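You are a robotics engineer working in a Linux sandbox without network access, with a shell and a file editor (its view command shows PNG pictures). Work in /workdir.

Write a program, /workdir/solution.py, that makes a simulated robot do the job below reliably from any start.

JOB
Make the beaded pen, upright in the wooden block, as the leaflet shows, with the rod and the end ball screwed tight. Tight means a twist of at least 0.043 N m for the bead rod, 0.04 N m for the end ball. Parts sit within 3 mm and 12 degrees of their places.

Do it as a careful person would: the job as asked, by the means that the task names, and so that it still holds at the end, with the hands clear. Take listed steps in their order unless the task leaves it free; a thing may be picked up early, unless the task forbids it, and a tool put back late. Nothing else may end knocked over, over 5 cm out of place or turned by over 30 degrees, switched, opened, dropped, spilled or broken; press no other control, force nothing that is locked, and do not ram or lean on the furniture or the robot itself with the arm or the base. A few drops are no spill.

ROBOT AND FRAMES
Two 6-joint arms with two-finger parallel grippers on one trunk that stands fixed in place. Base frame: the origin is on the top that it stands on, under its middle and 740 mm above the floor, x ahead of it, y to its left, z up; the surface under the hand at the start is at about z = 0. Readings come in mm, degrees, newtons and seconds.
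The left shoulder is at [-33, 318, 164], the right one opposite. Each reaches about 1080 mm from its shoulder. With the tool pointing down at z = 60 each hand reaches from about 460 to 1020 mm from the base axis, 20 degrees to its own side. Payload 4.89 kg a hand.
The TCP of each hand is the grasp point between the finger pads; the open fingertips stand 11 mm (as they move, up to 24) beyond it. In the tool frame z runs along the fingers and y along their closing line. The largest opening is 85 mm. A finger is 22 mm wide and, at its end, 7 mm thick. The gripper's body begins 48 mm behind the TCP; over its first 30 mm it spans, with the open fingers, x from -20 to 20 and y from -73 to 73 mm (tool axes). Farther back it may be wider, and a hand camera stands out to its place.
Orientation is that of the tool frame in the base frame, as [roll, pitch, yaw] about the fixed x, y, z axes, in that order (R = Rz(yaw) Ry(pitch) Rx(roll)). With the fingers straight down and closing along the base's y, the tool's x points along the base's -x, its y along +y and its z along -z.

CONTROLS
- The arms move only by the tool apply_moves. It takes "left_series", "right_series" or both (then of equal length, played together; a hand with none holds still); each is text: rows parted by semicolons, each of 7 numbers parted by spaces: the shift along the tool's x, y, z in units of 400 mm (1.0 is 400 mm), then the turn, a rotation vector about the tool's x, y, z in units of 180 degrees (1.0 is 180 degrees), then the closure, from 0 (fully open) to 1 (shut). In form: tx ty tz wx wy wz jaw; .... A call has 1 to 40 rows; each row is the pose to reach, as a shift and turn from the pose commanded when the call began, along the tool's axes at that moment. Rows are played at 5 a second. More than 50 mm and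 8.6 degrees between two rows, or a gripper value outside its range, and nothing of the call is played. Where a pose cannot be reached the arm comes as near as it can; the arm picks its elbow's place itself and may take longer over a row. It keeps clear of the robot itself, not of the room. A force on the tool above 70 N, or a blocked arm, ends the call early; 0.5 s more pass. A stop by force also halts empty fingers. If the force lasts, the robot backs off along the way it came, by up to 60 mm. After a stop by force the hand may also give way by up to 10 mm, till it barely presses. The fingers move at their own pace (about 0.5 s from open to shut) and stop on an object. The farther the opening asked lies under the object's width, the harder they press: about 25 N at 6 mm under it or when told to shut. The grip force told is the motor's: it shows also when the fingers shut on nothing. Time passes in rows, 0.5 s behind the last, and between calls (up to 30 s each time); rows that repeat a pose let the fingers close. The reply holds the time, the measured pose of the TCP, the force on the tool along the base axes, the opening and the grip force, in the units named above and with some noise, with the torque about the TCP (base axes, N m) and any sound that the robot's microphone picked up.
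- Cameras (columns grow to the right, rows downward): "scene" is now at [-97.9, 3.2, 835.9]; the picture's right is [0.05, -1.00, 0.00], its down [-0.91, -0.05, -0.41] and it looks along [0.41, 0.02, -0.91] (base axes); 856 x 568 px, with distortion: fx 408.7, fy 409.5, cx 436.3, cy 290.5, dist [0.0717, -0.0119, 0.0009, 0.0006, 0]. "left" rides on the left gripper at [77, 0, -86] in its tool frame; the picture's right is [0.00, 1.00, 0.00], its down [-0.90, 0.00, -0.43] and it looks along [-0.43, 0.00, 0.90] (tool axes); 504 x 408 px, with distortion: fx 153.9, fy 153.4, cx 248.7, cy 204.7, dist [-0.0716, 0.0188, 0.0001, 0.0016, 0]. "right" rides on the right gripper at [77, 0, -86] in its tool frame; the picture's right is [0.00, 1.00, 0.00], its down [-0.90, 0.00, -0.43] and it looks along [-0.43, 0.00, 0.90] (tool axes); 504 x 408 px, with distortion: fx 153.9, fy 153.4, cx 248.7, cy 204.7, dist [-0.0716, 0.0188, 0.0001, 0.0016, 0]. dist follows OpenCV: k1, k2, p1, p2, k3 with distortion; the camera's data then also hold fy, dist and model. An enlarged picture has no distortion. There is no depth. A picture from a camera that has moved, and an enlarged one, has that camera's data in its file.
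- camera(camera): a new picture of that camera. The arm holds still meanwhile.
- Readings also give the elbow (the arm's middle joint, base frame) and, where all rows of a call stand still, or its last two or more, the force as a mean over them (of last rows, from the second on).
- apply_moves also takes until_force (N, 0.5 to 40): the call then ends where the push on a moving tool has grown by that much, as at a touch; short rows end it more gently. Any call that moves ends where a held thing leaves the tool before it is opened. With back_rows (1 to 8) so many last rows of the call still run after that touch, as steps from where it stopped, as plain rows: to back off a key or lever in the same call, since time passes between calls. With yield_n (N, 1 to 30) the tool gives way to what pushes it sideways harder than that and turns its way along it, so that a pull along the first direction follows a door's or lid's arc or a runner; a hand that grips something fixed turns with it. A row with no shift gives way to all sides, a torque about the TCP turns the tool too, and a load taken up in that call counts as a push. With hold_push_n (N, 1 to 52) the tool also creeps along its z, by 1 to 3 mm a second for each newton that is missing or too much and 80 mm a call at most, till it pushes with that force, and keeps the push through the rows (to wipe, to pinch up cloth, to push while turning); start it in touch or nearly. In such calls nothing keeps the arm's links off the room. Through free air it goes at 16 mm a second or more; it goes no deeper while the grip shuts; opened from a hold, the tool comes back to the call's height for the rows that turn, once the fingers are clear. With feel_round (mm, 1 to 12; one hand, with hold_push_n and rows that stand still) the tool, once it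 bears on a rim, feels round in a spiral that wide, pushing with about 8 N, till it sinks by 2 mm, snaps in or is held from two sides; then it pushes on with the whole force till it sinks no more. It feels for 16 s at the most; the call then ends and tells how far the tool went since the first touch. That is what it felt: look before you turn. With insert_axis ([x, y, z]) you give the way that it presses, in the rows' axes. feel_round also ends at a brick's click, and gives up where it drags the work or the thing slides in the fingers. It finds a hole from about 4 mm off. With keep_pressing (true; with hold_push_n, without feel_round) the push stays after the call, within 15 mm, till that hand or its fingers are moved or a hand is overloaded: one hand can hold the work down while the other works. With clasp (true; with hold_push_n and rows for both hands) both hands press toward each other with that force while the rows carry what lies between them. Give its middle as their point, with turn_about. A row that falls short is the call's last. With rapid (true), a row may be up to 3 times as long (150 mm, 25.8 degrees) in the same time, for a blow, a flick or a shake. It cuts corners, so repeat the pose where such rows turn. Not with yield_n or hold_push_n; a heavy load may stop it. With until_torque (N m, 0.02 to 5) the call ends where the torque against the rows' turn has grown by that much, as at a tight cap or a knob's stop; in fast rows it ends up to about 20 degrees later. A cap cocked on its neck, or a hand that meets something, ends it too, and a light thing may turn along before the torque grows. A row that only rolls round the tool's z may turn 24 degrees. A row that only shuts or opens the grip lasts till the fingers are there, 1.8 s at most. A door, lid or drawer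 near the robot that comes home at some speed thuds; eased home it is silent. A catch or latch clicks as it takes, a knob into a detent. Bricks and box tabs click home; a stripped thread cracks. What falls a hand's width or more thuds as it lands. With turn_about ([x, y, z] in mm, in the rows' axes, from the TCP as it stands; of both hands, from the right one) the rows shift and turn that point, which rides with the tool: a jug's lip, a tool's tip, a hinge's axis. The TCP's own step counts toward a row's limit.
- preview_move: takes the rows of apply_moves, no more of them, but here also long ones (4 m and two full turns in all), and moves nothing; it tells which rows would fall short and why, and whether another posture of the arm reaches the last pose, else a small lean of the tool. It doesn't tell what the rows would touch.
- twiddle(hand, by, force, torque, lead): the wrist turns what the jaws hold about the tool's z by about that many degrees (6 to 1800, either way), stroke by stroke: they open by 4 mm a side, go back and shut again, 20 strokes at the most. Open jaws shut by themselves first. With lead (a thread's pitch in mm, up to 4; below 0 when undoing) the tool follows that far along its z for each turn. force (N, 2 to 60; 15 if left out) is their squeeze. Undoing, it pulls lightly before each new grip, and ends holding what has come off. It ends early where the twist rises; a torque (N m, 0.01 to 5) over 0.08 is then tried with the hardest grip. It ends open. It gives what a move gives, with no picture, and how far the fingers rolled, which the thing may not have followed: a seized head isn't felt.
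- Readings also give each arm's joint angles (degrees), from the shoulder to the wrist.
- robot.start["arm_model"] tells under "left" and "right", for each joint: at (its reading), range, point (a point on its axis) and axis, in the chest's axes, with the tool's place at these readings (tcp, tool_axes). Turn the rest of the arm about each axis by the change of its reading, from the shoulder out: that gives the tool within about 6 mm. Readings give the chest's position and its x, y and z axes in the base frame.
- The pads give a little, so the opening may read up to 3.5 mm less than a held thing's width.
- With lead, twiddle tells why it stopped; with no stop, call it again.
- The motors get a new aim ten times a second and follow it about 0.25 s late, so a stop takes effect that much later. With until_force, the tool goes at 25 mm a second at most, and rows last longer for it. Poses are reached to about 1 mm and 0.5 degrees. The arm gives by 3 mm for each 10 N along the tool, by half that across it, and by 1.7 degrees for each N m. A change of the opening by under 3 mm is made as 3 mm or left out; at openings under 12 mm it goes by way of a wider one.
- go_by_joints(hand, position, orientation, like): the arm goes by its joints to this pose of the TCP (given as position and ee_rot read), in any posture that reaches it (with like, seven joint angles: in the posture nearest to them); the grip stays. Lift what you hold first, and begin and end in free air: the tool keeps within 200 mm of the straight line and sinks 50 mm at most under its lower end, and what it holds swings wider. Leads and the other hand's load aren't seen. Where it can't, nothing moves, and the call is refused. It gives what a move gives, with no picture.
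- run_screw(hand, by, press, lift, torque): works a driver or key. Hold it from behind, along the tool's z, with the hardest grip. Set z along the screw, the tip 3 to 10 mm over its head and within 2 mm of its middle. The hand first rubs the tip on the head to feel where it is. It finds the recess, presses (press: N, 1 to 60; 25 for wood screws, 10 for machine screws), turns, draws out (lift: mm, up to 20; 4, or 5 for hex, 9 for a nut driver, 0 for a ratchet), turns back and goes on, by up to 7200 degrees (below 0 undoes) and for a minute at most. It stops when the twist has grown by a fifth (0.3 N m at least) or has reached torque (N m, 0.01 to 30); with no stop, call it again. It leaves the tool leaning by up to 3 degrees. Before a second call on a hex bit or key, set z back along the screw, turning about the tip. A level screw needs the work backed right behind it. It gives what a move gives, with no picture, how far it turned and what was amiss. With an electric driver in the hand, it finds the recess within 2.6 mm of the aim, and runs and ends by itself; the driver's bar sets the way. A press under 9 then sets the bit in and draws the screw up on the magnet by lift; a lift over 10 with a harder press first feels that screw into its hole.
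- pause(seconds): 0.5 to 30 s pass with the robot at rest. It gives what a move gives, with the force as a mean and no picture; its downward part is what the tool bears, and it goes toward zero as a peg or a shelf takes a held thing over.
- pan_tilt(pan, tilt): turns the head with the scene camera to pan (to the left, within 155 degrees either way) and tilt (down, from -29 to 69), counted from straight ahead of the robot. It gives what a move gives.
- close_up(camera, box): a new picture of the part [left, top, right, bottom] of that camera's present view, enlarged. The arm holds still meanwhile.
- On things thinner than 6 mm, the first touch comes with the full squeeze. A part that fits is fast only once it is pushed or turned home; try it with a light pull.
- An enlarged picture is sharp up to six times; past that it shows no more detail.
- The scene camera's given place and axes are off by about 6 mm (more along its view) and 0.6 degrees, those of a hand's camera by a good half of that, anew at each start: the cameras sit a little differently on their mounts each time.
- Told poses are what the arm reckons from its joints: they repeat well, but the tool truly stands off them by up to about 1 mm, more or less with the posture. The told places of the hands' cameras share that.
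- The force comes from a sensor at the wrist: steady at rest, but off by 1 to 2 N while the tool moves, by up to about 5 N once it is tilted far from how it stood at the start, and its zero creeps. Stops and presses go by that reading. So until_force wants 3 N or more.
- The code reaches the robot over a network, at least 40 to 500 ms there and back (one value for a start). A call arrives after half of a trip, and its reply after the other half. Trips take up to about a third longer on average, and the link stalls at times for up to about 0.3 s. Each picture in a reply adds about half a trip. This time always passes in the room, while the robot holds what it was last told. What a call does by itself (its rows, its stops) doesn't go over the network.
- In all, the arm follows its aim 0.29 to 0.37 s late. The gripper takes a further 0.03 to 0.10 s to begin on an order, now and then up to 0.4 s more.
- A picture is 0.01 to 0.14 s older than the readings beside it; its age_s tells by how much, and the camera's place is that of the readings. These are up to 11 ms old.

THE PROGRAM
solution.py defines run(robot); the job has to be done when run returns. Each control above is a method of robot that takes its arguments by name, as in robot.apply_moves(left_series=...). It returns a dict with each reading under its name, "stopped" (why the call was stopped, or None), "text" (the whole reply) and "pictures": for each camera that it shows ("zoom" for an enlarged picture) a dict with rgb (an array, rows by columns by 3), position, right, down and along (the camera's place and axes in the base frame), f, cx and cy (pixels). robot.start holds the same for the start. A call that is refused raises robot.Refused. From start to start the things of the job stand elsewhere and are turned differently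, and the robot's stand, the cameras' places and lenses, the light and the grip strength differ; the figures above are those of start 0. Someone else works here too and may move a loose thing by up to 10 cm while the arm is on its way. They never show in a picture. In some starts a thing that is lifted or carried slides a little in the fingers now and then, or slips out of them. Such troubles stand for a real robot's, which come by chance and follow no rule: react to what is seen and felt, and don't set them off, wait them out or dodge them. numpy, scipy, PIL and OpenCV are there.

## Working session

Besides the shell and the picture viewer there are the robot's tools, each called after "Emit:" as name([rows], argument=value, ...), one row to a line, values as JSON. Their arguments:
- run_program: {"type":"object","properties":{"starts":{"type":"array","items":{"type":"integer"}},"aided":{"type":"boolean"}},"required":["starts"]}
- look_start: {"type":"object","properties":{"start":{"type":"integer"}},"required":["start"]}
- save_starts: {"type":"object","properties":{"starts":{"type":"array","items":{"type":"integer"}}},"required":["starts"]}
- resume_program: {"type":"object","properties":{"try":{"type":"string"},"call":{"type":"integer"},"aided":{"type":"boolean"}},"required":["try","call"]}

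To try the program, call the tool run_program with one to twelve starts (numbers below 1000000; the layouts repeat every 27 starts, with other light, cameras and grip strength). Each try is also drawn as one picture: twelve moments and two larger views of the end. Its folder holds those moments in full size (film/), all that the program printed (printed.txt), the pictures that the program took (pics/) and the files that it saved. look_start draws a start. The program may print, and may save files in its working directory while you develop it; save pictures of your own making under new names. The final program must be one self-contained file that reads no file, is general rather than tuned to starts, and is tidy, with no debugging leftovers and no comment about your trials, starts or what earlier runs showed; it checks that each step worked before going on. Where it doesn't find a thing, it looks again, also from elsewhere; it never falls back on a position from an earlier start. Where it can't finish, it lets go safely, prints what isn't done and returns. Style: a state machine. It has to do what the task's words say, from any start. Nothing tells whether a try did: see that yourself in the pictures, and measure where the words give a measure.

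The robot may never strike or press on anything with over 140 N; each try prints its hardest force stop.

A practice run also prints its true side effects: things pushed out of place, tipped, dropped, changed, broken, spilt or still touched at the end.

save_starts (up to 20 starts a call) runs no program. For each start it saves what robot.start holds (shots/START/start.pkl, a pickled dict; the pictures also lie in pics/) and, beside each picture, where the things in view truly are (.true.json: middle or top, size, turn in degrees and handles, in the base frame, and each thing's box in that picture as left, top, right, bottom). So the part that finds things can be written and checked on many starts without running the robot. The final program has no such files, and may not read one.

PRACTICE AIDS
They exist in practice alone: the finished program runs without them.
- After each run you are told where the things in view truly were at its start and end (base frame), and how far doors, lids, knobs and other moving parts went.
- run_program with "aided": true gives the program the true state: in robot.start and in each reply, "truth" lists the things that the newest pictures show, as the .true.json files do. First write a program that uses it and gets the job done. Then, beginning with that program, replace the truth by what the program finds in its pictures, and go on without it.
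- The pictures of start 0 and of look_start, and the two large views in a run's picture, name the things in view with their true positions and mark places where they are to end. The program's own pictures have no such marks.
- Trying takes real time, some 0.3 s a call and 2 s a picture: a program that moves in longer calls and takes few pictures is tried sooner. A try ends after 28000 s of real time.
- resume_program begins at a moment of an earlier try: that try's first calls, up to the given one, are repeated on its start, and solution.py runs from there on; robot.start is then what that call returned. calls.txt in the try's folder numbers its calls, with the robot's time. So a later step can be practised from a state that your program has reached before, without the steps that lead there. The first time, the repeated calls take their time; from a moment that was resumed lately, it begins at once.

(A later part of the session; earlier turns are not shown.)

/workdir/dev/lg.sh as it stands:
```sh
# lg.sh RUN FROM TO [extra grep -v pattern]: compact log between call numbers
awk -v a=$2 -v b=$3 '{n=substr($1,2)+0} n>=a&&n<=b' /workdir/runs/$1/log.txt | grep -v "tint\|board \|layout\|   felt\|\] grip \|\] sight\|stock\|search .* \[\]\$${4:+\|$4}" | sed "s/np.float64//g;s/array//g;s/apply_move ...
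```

```bash
cd /workdir; cp tmp/final_4.py solution.py; for d in runs/063_*; do echo $d; awk '/pick end ball/{on=1} /== screw_ball/{on=0} on' $d/log.txt | grep -v "tint\|board \|layout\|STOP\|like\|search\| line " | sed 's/np.float64//g;s/array//g;s/\.0\([],]\)/\1/g;s/  */ /g' | cut -c1-170 | head -70; done
```

```text
runs/063_start96
[533] pick end ball [259.26 99.06 31.8 ] [2.67 0.52 0. ] 0.613 #117
[535] pick end ball [259.13 99.01 31.8 ] [-0.13 -0.06 0. ] 0.789 #118
[537] gripped 11.5 36.9 [-0.4 0. 1.1]
[538] == set_ball 970.4
[545] hold 240 73.0 [-3, -2, -2, -1, 0, 12, 29, 40, 40, 40, 12, -33, -63, -81, -93, -100]
[550] sight barrel [217.09 -60.41 46. ] [1.41 1.41 0. ] 0.662 #119
[552] gripped 12.0 36.5 [ 1.6 -2.1 -0.2]
[555] grip 346.4 0.025 30.0
[561] pinpoint rod's tip [214.56 -61.8 171.53] [-1.12 0.02 -0.47] 0.6 [#120, #121]
[562] gauge [-0.42 -0.18 17.62] [-0.42 -0.18 17.62] 0.025 [('end ball', [216, -61, 196], -44, 1)]
[564] sink 181 False 181.3 [ 0.2 -0.1 0.6]
[566] sink 170.5 True 175.4 [ 0.3 -0.8 1.3]
[567] turned 108.3 175.2 [ 0.5 -0.1 3.1] [('bead rod', [215, -61, 124], -128, 0), ('end ball', [215, -61, 174], 158, 0)]
[569] pull 1.5 0.5
[571] pull 3 4.3
[572] == leave 1037.2
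[573] == check 1038.6
[576] check end ball [215.31 -62.16 174. ] [-0.37 -0.34 0. ] 0.745 #123 [('wooden p', [215, -62, 23], -98, 0), ('end ball', [215, -61, 174], 158, 0)]
runs/063_start97
[440] pick end ball [127.29 150.11 31.8 ] [0.73 1.96 0. ] 0.666 #98
[442] pick end ball [126.95 150.01 31.8 ] [-0.34 -0.11 0. ] 0.808 #99
[444] gripped 11.6 28.6 [-0.4 -0.8 0.3]
[445] == set_ball 808.2
[452] hold 230 73.0 [-3, -2, -2, -1, 0, 12, 10, 6, 3, -1000, -1000, -1000, -1000, -1000, -1000, -1000]
[457] sight barrel [129.35 -56.33 46. ] [1.5 1.22 0. ] 0.705 #100
[459] gripped 12.1 29.0 [-1. -1.1 0.1]
[462] grip 378.1 0.075 27.4
[469] pinpoint rod's tip [127.77 -57.58 171.47] [-0.09 -0.04 -0.53] 0.572 [#101, #102]
[470] gauge [-0.11 -0.2 17.9 ] [-0.11 -0.2 17.9 ] 0.075 [('end ball', [128, -57, 196], -59, 1)]
[472] sink 181 False 180.7 [-0.4 -0.8 -0.3]
[474] sink 170.5 True 175.0 [-0.1 -0.5 0.6]
[475] turned 140.1 174.7 [-0.4 -0.6 6. ] [('bead rod', [128, -57, 124], -79, 0), ('end ball', [128, -57, 174], 143, 0)]
[477] pull 1.5 -0.7
[479] pull 3 3.7
[480] == leave 878.1
[481] == check 879.4
[484] check end ball [128.15 -57.85 174. ] [ 0.29 -0.31 0. ] 0.631 #104 [('wooden p', [128, -57, 23], -110, 0), ('end ball', [128, -57, 174], 143, 0)]
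```

```bash
cd /workdir; cmp solution.py tmp/final_4.py && echo same
```

```text
same
```

Emit:
run_program(starts=[99,100,108,109,110,113,114,115,116,112], aided=false)

```text
start 99: the program ran to its end; ended at 1019 s after 558 calls; force stops 0; side effects: none; picture: runs/064_start99/film.png
truly, at the start (base frame, mm): wooden pen block middle [205.0, -47.0, 23.0], turned -94.0 degrees; short pen barrel middle [275.0, 177.0, 54.0], turned -117.0 degrees; brass ink cartridge middle [245.0, 115.0, 57.0], turned -117.0 degrees; pink bead middle [271.0, -204.0, 31.0], turned -113.0 degrees; gold spacer middle [282.0, -321.0, 28.0], turned -113.0 degrees; white bead middle [200.0, -230.0, 32.0], turned -113.0 degrees; big teal bead middle [251.0, -252.0, 34.0], turned -113.0 degrees; yellow bead middle [322.0, -225.0, 32.0], turned -113.0 degrees; gold spacer middle [220.0, -182.0, 28.0], turned -113.0 degrees; pink bead middle [231.0, -300.0, 31.0], turned -113.0 degrees; bead rod middle [199.0, 215.0, 66.0], turned -117.0 degrees; end ball middle [168.0, 153.0, 32.0], turned -117.0 degrees; mica tub middle [565.0, -670.0, 35.0], turned -74.0 degrees; beaded pen leaflet middle [493.0, -37.0, 133.0], turned -86.0 degrees; black bead middle [302.0, -273.0, 31.0], turned -113.0 degrees; bead board middle [251.0, -252.0, 16.0], turned -113.0 degrees
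truly, at the end (base frame, mm): wooden pen block middle [204.0, -47.0, 23.0], turned -94.0 degrees; short pen barrel middle [204.0, -47.0, 46.0], turned -167.0 degrees; pink bead middle [204.0, -46.0, 100.0], turned -142.0 degrees; gold spacer middle [204.0, -46.0, 153.0], turned -143.0 degrees; white bead middle [204.0, -47.0, 116.0], turned -143.0 degrees; big teal bead middle [204.0, -46.0, 130.0], turned -147.0 degrees; yellow bead middle [204.0, -46.0, 144.0], turned -149.0 degrees; gold spacer middle [204.0, -46.0, 108.0], turned -154.0 degrees; pink bead middle [204.0, -46.0, 160.0], turned -143.0 degrees; bead rod middle [204.0, -47.0, 124.0], turned -174.0 degrees; end ball middle [204.0, -47.0, 173.0], turned -94.0 degrees
barrel: in place
cartridge: in place
bead rod: in place
pink bead: in place
gold spacer: in place
white bead: in place
teal bead: in place
yellow bead: in place
gold spacer: in place
pink bead: in place
end ball: in place
The pen is finished.

start 100: the program ran to its end; ended at 1067 s after 559 calls; force stops 0; side effects: none; picture: runs/064_start100/film.png
truly, at the start (base frame, mm): wooden pen block middle [297.0, -113.0, 23.0], turned -83.0 degrees; short pen barrel middle [373.0, 133.0, 54.0], turned -102.0 degrees; brass ink cartridge middle [360.0, 65.0, 57.0], turned -102.0 degrees; pink bead middle [392.0, -231.0, 31.0], turned -103.0 degrees; gold spacer middle [423.0, -344.0, 28.0], turned -103.0 degrees; white bead middle [327.0, -269.0, 32.0], turned -103.0 degrees; big teal bead middle [380.0, -281.0, 34.0], turned -103.0 degrees; yellow bead middle [445.0, -243.0, 32.0], turned -103.0 degrees; gold spacer middle [338.0, -219.0, 28.0], turned -103.0 degrees; pink bead middle [369.0, -332.0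, 31.0], turned -103.0 degrees; bead rod middle [290.0, 150.0, 66.0], turned -102.0 degrees; end ball middle [276.0, 82.0, 32.0], turned -102.0 degrees; beaded pen leaflet middle [600.0, -52.0, 133.0], turned -89.0 degrees; red bead middle [315.0, -320.0, 32.0], turned -103.0 degrees; pen parts board middle [327.0, 107.0, 24.0], turned -102.0 degrees; black bead middle [434.0, -293.0, 31.0], turned -103.0 degrees
truly, at the end (base frame, mm): wooden pen block middle [297.0, -114.0, 23.0], turned -84.0 degrees; short pen barrel middle [297.0, -114.0, 46.0], turned -157.0 degrees; pink bead middle [297.0, -115.0, 100.0], turned -139.0 degrees; gold spacer middle [297.0, -114.0, 153.0], turned -135.0 degrees; white bead middle [297.0, -114.0, 116.0], turned -136.0 degrees; big teal bead middle [297.0, -115.0, 130.0], turned -136.0 degrees; yellow bead middle [297.0, -114.0, 144.0], turned 169.0 degrees; gold spacer middle [297.0, -115.0, 108.0], turned -175.0 degrees; pink bead middle [297.0, -114.0, 160.0], turned -137.0 degrees; bead rod middle [297.0, -114.0, 124.0], turned -164.0 degrees; end ball middle [297.0, -115.0, 173.0], turned -79.0 degrees
barrel: in place
cartridge: in place
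bead rod: in place
pink bead: in place
gold spacer: in place
white bead: in place
teal bead: in place
yellow bead: in place
gold spacer: in place
pink bead: in place
end ball: in place
The pen is finished.

start 108: the program ran to its end; ended at 1037 s after 562 calls; force stops 0; side effects: none; picture: runs/064_start108/film.png
truly, at the start (base frame, mm): wooden pen block middle [232.0, -26.0, 23.0], turned -94.0 degrees; short pen barrel middle [322.0, 233.0, 54.0], turned -91.0 degrees; brass ink cartridge middle [322.0, 163.0, 57.0], turned -91.0 degrees; pink bead middle [244.0, -161.0, 31.0], turned -72.0 degrees; gold spacer middle [328.0, -244.0, 28.0], turned -72.0 degrees; white bead middle [208.0, -228.0, 32.0], turned -72.0 degrees; big teal bead middle [260.0, -211.0, 34.0], turned -72.0 degrees; yellow bead middle [297.0, -145.0, 32.0], turned -72.0 degrees; gold spacer middle [192.0, -178.0, 28.0], turned -72.0 degrees; pink bead middle [276.0, -260.0, 31.0], turned -72.0 degrees; bead rod middle [237.0, 234.0, 66.0], turned -91.0 degrees; end ball middle [237.0, 164.0, 32.0], turned -91.0 degrees; beaded pen leaflet middle [557.0, -8.0, 133.0], turned -92.0 degrees; mica tub middle [615.0, -620.0, 35.0], turned -74.0 degrees; black bead middle [313.0, -194.0, 31.0], turned -72.0 degrees; purple t-shirt middle [101.0, -690.0, 28.0], its own corners (two of the hem, then the upper outer ends) [[83.0, -753.0, 2.0], [170.0, -724.0, 2.0], [197.0, -694.0, 1.0], [19.0, -734.0, 1.0]], the middle of its top edge [122.0, -590.0, 2.0], 20% lying open
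truly, at the end (base frame, mm): wooden pen block middle [232.0, -25.0, 23.0], turned -94.0 degrees; short pen barrel middle [232.0, -25.0, 46.0], turned -142.0 degrees; pink bead middle [231.0, -25.0, 100.0], turned -100.0 degrees; gold spacer middle [231.0, -25.0, 153.0], turned -105.0 degrees; white bead middle [231.0, -25.0, 116.0], turned -96.0 degrees; big teal bead middle [232.0, -24.0, 130.0], turned -105.0 degrees; yellow bead middle [231.0, -25.0, 144.0], turned -135.0 degrees; gold spacer middle [231.0, -25.0, 108.0], turned -81.0 degrees; pink bead middle [232.0, -25.0, 160.0], turned -102.0 degrees; bead rod middle [232.0, -25.0, 124.0], turned -146.0 degrees; end ball middle [232.0, -25.0, 173.0], turned -62.0 degrees
barrel: in place
cartridge: in place
bead rod: in place
pink bead: in place
gold spacer: in place
white bead: in place
teal bead: in place
yellow bead: in place
gold spacer: in place
pink bead: in place
end ball: in place
The pen is finished.

start 109: the program ran to its end; ended at 1108 s after 582 calls; force stops 0; side effects: none; picture: runs/064_start109/film.png
truly, at the start (base frame, mm): wooden pen block middle [194.0, 31.0, 23.0], turned -80.0 degrees; short pen barrel middle [266.0, 239.0, 54.0], turned -100.0 degrees; brass ink cartridge middle [254.0, 170.0, 57.0], turned -100.0 degrees; pink bead middle [269.0, -123.0, 31.0], turned -69.0 degrees; gold spacer middle [357.0, -201.0, 28.0], turned -69.0 degrees; white bead middle [236.0, -191.0, 32.0], turned -69.0 degrees; big teal bead middle [287.0, -172.0, 34.0], turned -69.0 degrees; yellow bead middle [320.0, -104.0, 32.0], turned -69.0 degrees; gold spacer middle [217.0, -143.0, 28.0], turned -69.0 degrees; pink bead middle [305.0, -221.0, 31.0],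 turned -69.0 degrees; bead rod middle [183.0, 254.0, 66.0], turned -100.0 degrees; end ball middle [170.0, 185.0, 32.0], turned -100.0 degrees; beaded pen leaflet middle [518.0, -33.0, 133.0], turned -89.0 degrees; mica tub middle [565.0, -620.0, 35.0], turned -74.0 degrees; black bead middle [338.0, -152.0, 31.0], turned -69.0 degrees
truly, at the end (base frame, mm): wooden pen block middle [254.0, 13.0, 23.0], turned -82.0 degrees; short pen barrel middle [253.0, 13.0, 46.0], turned -157.0 degrees; pink bead middle [253.0, 13.0, 100.0], turned -82.0 degrees; gold spacer middle [253.0, 13.0, 153.0], turned -153.0 degrees; white bead middle [253.0, 13.0, 116.0], turned -90.0 degrees; big teal bead middle [253.0, 13.0, 130.0], turned -101.0 degrees; yellow bead middle [253.0, 13.0, 144.0], turned -130.0 degrees; gold spacer middle [254.0, 13.0, 108.0], turned -89.0 degrees; pink bead middle [253.0, 13.0, 160.0], turned -94.0 degrees; bead rod middle [253.0, 13.0, 124.0], turned -172.0 degrees; end ball middle [253.0, 13.0, 173.0], turned -81.0 degrees
barrel: the block's hole is not where it should be
barrel: in place
cartridge: in place
bead rod: in place
pink bead: in place
gold spacer: in place
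white bead: in place
teal bead: in place
yellow bead: in place
gold spacer: in place
pink bead: in place
end ball: in place
The pen is finished.

start 110: the program ran to its end; ended at 1084 s after 559 calls; force stops 0; side effects: none; picture: runs/064_start110/film.png
truly, at the start (base frame, mm): wooden pen block middle [171.0, -177.0, 23.0], turned -95.0 degrees; short pen barrel middle [284.0, 81.0, 54.0], turned -65.0 degrees; brass ink cartridge middle [314.0, 18.0, 57.0], turned -65.0 degrees; pink bead middle [229.0, -292.0, 31.0], turned -85.0 degrees; gold spacer middle [294.0, -390.0, 28.0], turned -85.0 degrees; white bead middle [179.0, -349.0, 32.0], turned -85.0 degrees; big teal bead middle [234.0, -344.0, 34.0], turned -85.0 degrees; yellow bead middle [284.0, -287.0, 32.0], turned -85.0 degrees; pink bead middle [239.0, -395.0, 31.0], turned -85.0 degrees; bead rod middle [207.0, 45.0, 66.0], turned -65.0 degrees; end ball middle [236.0, -19.0, 32.0], turned -65.0 degrees; beaded pen leaflet middle [510.0, -111.0, 133.0], turned -87.0 degrees; pen parts board middle [262.0, 32.0, 24.0], turned -65.0 degrees; black bead middle [289.0, -338.0, 31.0], turned -85.0 degrees; purple t-shirt middle [51.0, -840.0, 28.0], its own corners (two of the hem, then the upper outer ends) [[33.0, -903.0, 2.0], [120.0, -874.0, 2.0], [147.0, -844.0, 1.0], [-31.0, -884.0, 1.0]], the middle of its top edge [72.0, -740.0, 2.0], 20% lying open; mica tub middle [565.0, -770.0, 35.0], turned -74.0 degrees
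truly, at the end (base frame, mm): wooden pen block middle [172.0, -177.0, 23.0], turned -95.0 degrees; short pen barrel middle [172.0, -177.0, 46.0], turned -121.0 degrees; pink bead middle [172.0, -178.0, 100.0], turned -98.0 degrees; gold spacer middle [172.0, -178.0, 153.0], turned -101.0 degrees; white bead middle [172.0, -177.0, 116.0], turned -80.0 degrees; big teal bead middle [172.0, -178.0, 130.0], turned -81.0 degrees; yellow bead middle [172.0, -178.0, 144.0], turned -138.0 degrees; gold spacer middle [172.0, -178.0, 108.0], turned -143.0 degrees; pink bead middle [172.0, -178.0, 160.0], turned -94.0 degrees; bead rod middle [172.0, -177.0, 124.0], turned -136.0 degrees; end ball middle [172.0, -177.0, 173.0], turned -40.0 degrees
barrel: in place
cartridge: in place
bead rod: in place
pink bead: in place
gold spacer: in place
white bead: in place
teal bead: in place
yellow bead: in place
gold spacer: in place
pink bead: in place
end ball: in place
The pen is finished.

start 113: the program ran to its end; ended at 1016 s after 575 calls; force stops 0; side effects: none; picture: runs/064_start113/film.png
truly, at the start (base frame, mm): wooden pen block middle [252.0, -99.0, 23.0], turned -115.0 degrees; short pen barrel middle [314.0, 132.0, 54.0], turned -103.0 degrees; brass ink cartridge middle [300.0, 64.0, 57.0], turned -103.0 degrees; pink bead middle [334.0, -220.0, 31.0], turned -97.0 degrees; gold spacer middle [376.0, -329.0, 28.0], turned -97.0 degrees; white bead middle [273.0, -265.0, 32.0], turned -97.0 degrees; big teal bead middle [328.0, -271.0, 34.0], turned -97.0 degrees; yellow bead middle [389.0, -226.0, 32.0], turned -97.0 degrees; gold spacer middle [279.0, -213.0, 28.0], turned -97.0 degrees; pink bead middle [322.0, -323.0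, 31.0], turned -97.0 degrees; bead rod middle [231.0, 151.0, 66.0], turned -103.0 degrees; end ball middle [216.0, 82.0, 32.0], turned -103.0 degrees; beaded pen leaflet middle [552.0, -93.0, 133.0], turned -91.0 degrees; pen parts board middle [267.0, 107.0, 24.0], turned -103.0 degrees; black bead middle [383.0, -278.0, 31.0], turned -97.0 degrees; mica tub middle [615.0, -720.0, 35.0], turned -74.0 degrees
truly, at the end (base frame, mm): wooden pen block middle [252.0, -99.0, 23.0], turned -115.0 degrees; short pen barrel middle [252.0, -100.0, 46.0], turned -170.0 degrees; pink bead middle [251.0, -99.0, 100.0], turned -116.0 degrees; gold spacer middle [251.0, -99.0, 153.0], turned -154.0 degrees; white bead middle [251.0, -99.0, 116.0], turned -140.0 degrees; big teal bead middle [251.0, -100.0, 130.0], turned -141.0 degrees; yellow bead middle [251.0, -99.0, 144.0], turned 173.0 degrees; gold spacer middle [251.0, -99.0, 108.0], turned -149.0 degrees; pink bead middle [251.0, -99.0, 160.0], turned -135.0 degrees; bead rod middle [252.0, -99.0, 124.0], turned 175.0 degrees; end ball middle [252.0, -99.0, 173.0], turned -84.0 degrees
barrel: in place
cartridge: in place
bead rod: in place
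pink bead: in place
gold spacer: in place
white bead: in place
teal bead: in place
yellow bead: in place
gold spacer: in place
pink bead: in place
end ball: in place
The pen is finished.

start 114: the program ran to its end; ended at 1374 s after 582 calls; force stops 0; side effects: none; picture: runs/064_start114/film.png
truly, at the start (base frame, mm): wooden pen block middle [227.0, -49.0, 23.0], turned -68.0 degrees; short pen barrel middle [311.0, 177.0, 54.0], turned -91.0 degrees; brass ink cartridge middle [310.0, 108.0, 57.0], turned -91.0 degrees; pink bead middle [298.0, -193.0, 31.0], turned -86.0 degrees; gold spacer middle [360.0, -292.0, 28.0], turned -86.0 degrees; white bead middle [247.0, -249.0, 32.0], turned -86.0 degrees; big teal bead middle [302.0, -244.0, 34.0], turned -86.0 degrees; yellow bead middle [352.0, -188.0, 32.0], turned -86.0 degrees; gold spacer middle [243.0, -197.0, 28.0], turned -86.0 degrees; pink bead middle [306.0, -296.0, 31.0], turned -86.0 degrees; bead rod middle [226.0, 179.0, 66.0], turned -91.0 degrees; end ball middle [224.0, 109.0, 32.0], turned -91.0 degrees; beaded pen leaflet middle [542.0, -53.0, 133.0], turned -84.0 degrees; red bead middle [251.0, -300.0, 32.0], turned -86.0 degrees; black bead middle [356.0, -240.0, 31.0], turned -86.0 degrees; bead board middle [302.0, -244.0, 16.0], turned -86.0 degrees
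truly, at the end (base frame, mm): wooden pen block middle [306.0, -63.0, 23.0], turned -72.0 degrees; short pen barrel middle [306.0, -63.0, 46.0], turned -149.0 degrees; pink bead middle [306.0, -63.0, 100.0], turned -119.0 degrees; gold spacer middle [306.0, -63.0, 153.0], turned -131.0 degrees; white bead middle [306.0, -63.0, 116.0], turned -115.0 degrees; big teal bead middle [306.0, -63.0, 130.0], turned -115.0 degrees; yellow bead middle [306.0, -63.0, 144.0], turned -131.0 degrees; gold spacer middle [306.0, -63.0, 108.0], turned -115.0 degrees; pink bead middle [306.0, -63.0, 160.0], turned -115.0 degrees; bead rod middle [306.0, -63.0, 124.0], turned -154.0 degrees; end ball middle [306.0, -63.0, 173.0], turned -73.0 degrees
barrel: the block's hole is not where it should be
barrel: in place
cartridge: in place
bead rod: in place
pink bead: in place
gold spacer: in place
white bead: in place
teal bead: in place
yellow bead: in place
gold spacer: in place
pink bead: in place
end ball: in place
The pen is finished.

start 115: the program ran to its end; ended at 993 s after 560 calls; force stops 0; side effects: none; picture: runs/064_start115/film.png
truly, at the start (base frame, mm): wooden pen block middle [265.0, 52.0, 23.0], turned -112.0 degrees; short pen barrel middle [346.0, 290.0, 54.0], turned -68.0 degrees; brass ink cartridge middle [373.0, 227.0, 57.0], turned -68.0 degrees; pink bead middle [315.0, -91.0, 31.0], turned -82.0 degrees; gold spacer middle [384.0, -186.0, 28.0], turned -82.0 degrees; white bead middle [268.0, -150.0, 32.0], turned -82.0 degrees; big teal bead middle [322.0, -142.0, 34.0], turned -82.0 degrees; yellow bead middle [370.0, -83.0, 32.0], turned -82.0 degrees; gold spacer middle [261.0, -98.0, 28.0], turned -82.0 degrees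; pink bead middle [330.0, -194.0, 31.0], turned -82.0 degrees; bead rod middle [267.0, 258.0, 66.0], turned -68.0 degrees; end ball middle [294.0, 194.0, 32.0], turned -68.0 degrees; beaded pen leaflet middle [578.0, -28.0, 133.0], turned -86.0 degrees; mica tub middle [665.0, -570.0, 35.0], turned -74.0 degrees; pen parts board middle [322.0, 243.0, 24.0], turned -68.0 degrees; black bead middle [377.0, -134.0, 31.0], turned -82.0 degrees
truly, at the end (base frame, mm): wooden pen block middle [265.0, 51.0, 23.0], turned -113.0 degrees; short pen barrel middle [265.0, 51.0, 46.0], turned -117.0 degrees; pink bead middle [265.0, 51.0, 100.0], turned -133.0 degrees; gold spacer middle [266.0, 51.0, 153.0], turned -122.0 degrees; white bead middle [266.0, 51.0, 116.0], turned -112.0 degrees; big teal bead middle [266.0, 51.0, 130.0], turned -112.0 degrees; yellow bead middle [266.0, 51.0, 144.0], turned -124.0 degrees; gold spacer middle [265.0, 51.0, 108.0], turned -116.0 degrees; pink bead middle [266.0, 51.0, 160.0], turned -116.0 degrees; bead rod middle [265.0, 51.0, 124.0], turned -126.0 degrees; end ball middle [265.0, 51.0, 173.0], turned -36.0 degrees
barrel: in place
cartridge: in place
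bead rod: in place
pink bead: in place
gold spacer: in place
white bead: in place
teal bead: in place
yellow bead: in place
gold spacer: in place
pink bead: in place
end ball: in place
The pen is finished.

start 116: the program ran to its end; ended at 1037 s after 559 calls; force stops 0; side effects: none; picture: runs/064_start116/film.png
truly, at the start (base frame, mm): wooden pen block middle [233.0, -80.0, 23.0], turned -92.0 degrees; short pen barrel middle [328.0, 122.0, 54.0], turned -91.0 degrees; brass ink cartridge middle [328.0, 53.0, 57.0], turned -91.0 degrees; pink bead middle [303.0, -207.0, 31.0], turned -109.0 degrees; gold spacer middle [322.0, -323.0, 28.0], turned -109.0 degrees; white bead middle [234.0, -239.0, 32.0], turned -109.0 degrees; big teal bead middle [286.0, -256.0, 34.0], turned -109.0 degrees; yellow bead middle [355.0, -225.0, 32.0], turned -109.0 degrees; gold spacer middle [251.0, -189.0, 28.0], turned -109.0 degrees; pink bead middle [270.0, -306.0, 31.0], turned -109.0 degrees; bead rod middle [243.0, 123.0, 66.0], turned -91.0 degrees; end ball middle [242.0, 53.0, 32.0], turned -91.0 degrees; beaded pen leaflet middle [544.0, -144.0, 133.0], turned -93.0 degrees; pen parts board middle [287.0, 88.0, 24.0], turned -91.0 degrees; black bead middle [339.0, -274.0, 31.0], turned -109.0 degrees; mica tub middle [615.0, -720.0, 35.0], turned -74.0 degrees
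truly, at the end (base frame, mm): wooden pen block middle [232.0, -79.0, 23.0], turned -92.0 degrees; short pen barrel middle [232.0, -80.0, 46.0], turned -143.0 degrees; pink bead middle [232.0, -80.0, 100.0], turned -151.0 degrees; gold spacer middle [232.0, -80.0, 153.0], turned -144.0 degrees; white bead middle [233.0, -79.0, 116.0], turned -141.0 degrees; big teal bead middle [232.0, -79.0, 130.0], turned -145.0 degrees; yellow bead middle [232.0, -80.0, 144.0], turned -147.0 degrees; gold spacer middle [233.0, -80.0, 108.0], turned -167.0 degrees; pink bead middle [232.0, -80.0, 160.0], turned -143.0 degrees; bead rod middle [232.0, -80.0, 124.0], turned -134.0 degrees; end ball middle [232.0, -80.0, 173.0], turned -63.0 degrees
barrel: in place
cartridge: in place
bead rod: in place
pink bead: in place
gold spacer: in place
white bead: in place
teal bead: in place
yellow bead: in place
gold spacer: in place
pink bead: in place
end ball: in place
The pen is finished.

start 112: the program ran to its end; ended at 1016 s after 559 calls; force stops 0; side effects: none; picture: runs/064_start112/film.png
truly, at the start (base frame, mm): wooden pen block middle [281.0, 18.0, 23.0], turned -97.0 degrees; short pen barrel middle [399.0, 283.0, 54.0], turned -97.0 degrees; brass ink cartridge middle [391.0, 214.0, 57.0], turned -97.0 degrees; pink bead middle [380.0, -88.0, 31.0], turned -90.0 degrees; gold spacer middle [436.0, -191.0, 28.0], turned -90.0 degrees; white bead middle [325.0, -140.0, 32.0], turned -90.0 degrees; big teal bead middle [380.0, -140.0, 34.0], turned -90.0 degrees; yellow bead middle [435.0, -87.0, 32.0], turned -90.0 degrees; gold spacer middle [325.0, -88.0, 28.0], turned -90.0 degrees; pink bead middle [381.0, -192.0, 31.0], turned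 -90.0 degrees; bead rod middle [314.0, 294.0, 66.0], turned -97.0 degrees; end ball middle [306.0, 224.0, 32.0], turned -97.0 degrees; beaded pen leaflet middle [617.0, 88.0, 133.0], turned -91.0 degrees; mica tub middle [665.0, -570.0, 35.0], turned -74.0 degrees; black bead middle [435.0, -139.0, 31.0], turned -90.0 degrees; red bead middle [326.0, -192.0, 32.0], turned -90.0 degrees
truly, at the end (base frame, mm): wooden pen block middle [280.0, 18.0, 23.0], turned -97.0 degrees; short pen barrel middle [280.0, 17.0, 46.0], turned -146.0 degrees; pink bead middle [280.0, 18.0, 100.0], turned -135.0 degrees; gold spacer middle [280.0, 17.0, 153.0], turned -176.0 degrees; white bead middle [280.0, 18.0, 116.0], turned -129.0 degrees; big teal bead middle [280.0, 17.0, 130.0], turned -129.0 degrees; yellow bead middle [280.0, 17.0, 144.0], turned -176.0 degrees; gold spacer middle [280.0, 18.0, 108.0], turned -146.0 degrees; pink bead middle [280.0, 17.0, 160.0], turned -128.0 degrees; bead rod middle [280.0, 18.0, 124.0], turned -153.0 degrees; end ball middle [280.0, 18.0, 173.0], turned -68.0 degrees
barrel: in place
cartridge: in place
bead rod: in place
pink bead: in place
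gold spacer: in place
white bead: in place
teal bead: in place
yellow bead: in place
gold spacer: in place
pink bead: in place
end ball: in place
The pen is finished.
```

View /workdir/runs/064_start112/film.png

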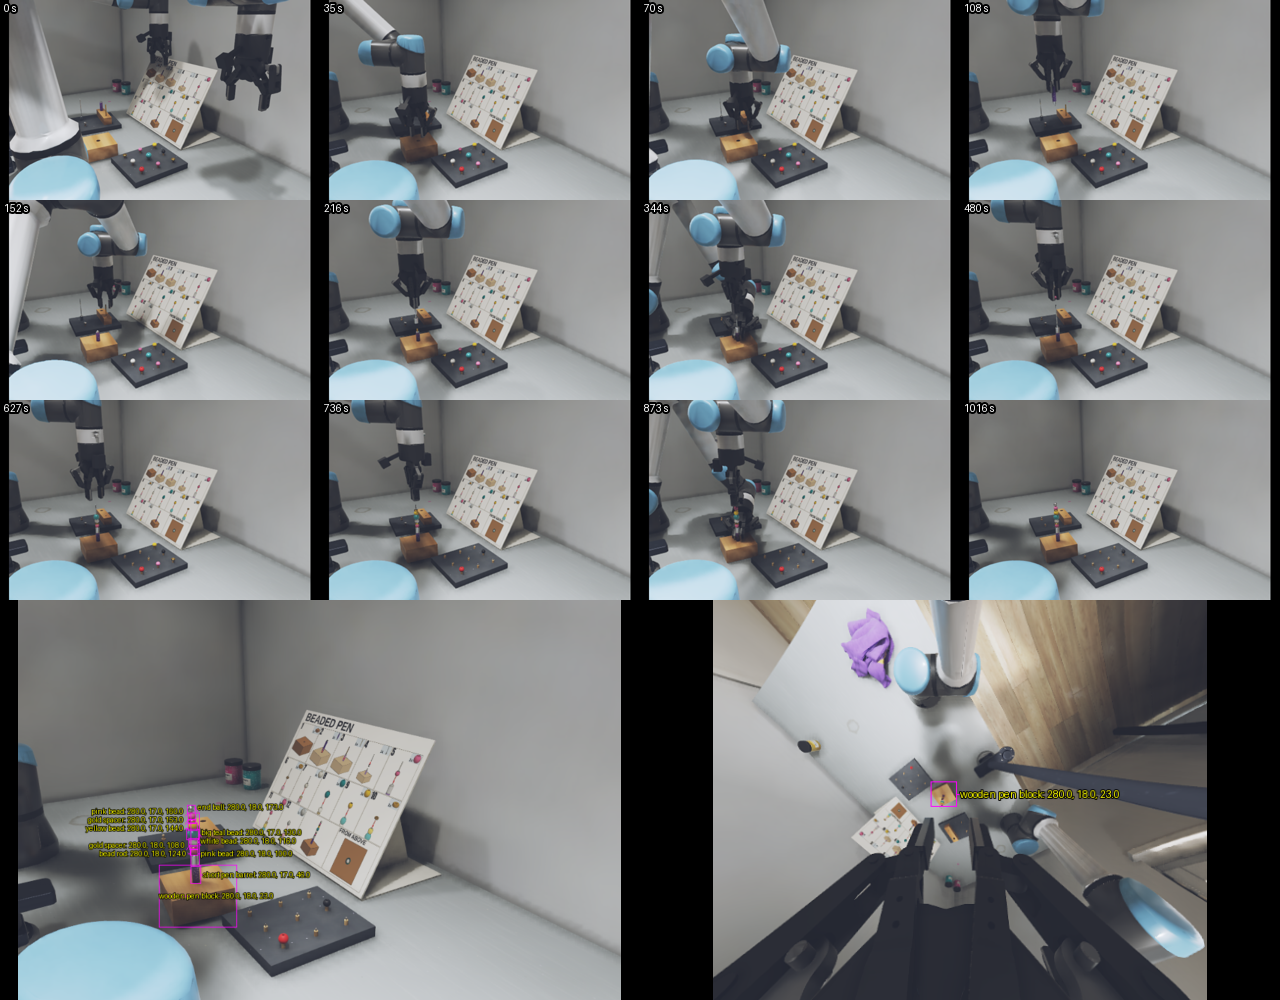

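```bash
cd /workdir; cmp solution.py runs/064_start112/solution.py && echo "same as tested"; grep -nE "truth|open\(|pickle|[^.]log\(|start [0-9]|trial|earlier" solution.py; head -32 solution.py; grep -hv "in place\|finished" runs/062_*/printed.txt runs/064_*/printed.txt | sort | uniq -c
```

```text
same as tested
"""Assemble the beaded pen in its wooden block.

A state machine takes the parts in the leaflet's order: it finds each with a hand camera, sets it on by sight and
touch, and checks that it is there. The right hand screws the rod and the ball tight while the left holds the barrel.
Lengths are in mm, angles in degrees, and places in the base frame unless said otherwise.
"""
import colorsys
from collections import Counter, namedtuple
from itertools import product

import cv2
import numpy as np
from scipy.ndimage import maximum_filter
from scipy.optimize import least_squares, minimize
from scipy.spatial.transform import Rotation

UP = np.array([0.0, 0.0, 1.0])


class Trouble(Exception):
    """A step did not work out; the message says what was seen or felt."""


class Dropped(Trouble):
    """The robot told that a held thing has left its hand."""


def heading(degrees):
    a = np.radians(degrees)
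    return np.array([np.cos(a), np.sin(a), 0.0])


      3 barrel: the block's hole is not where it should be
      3 end ball: it does not go on
```

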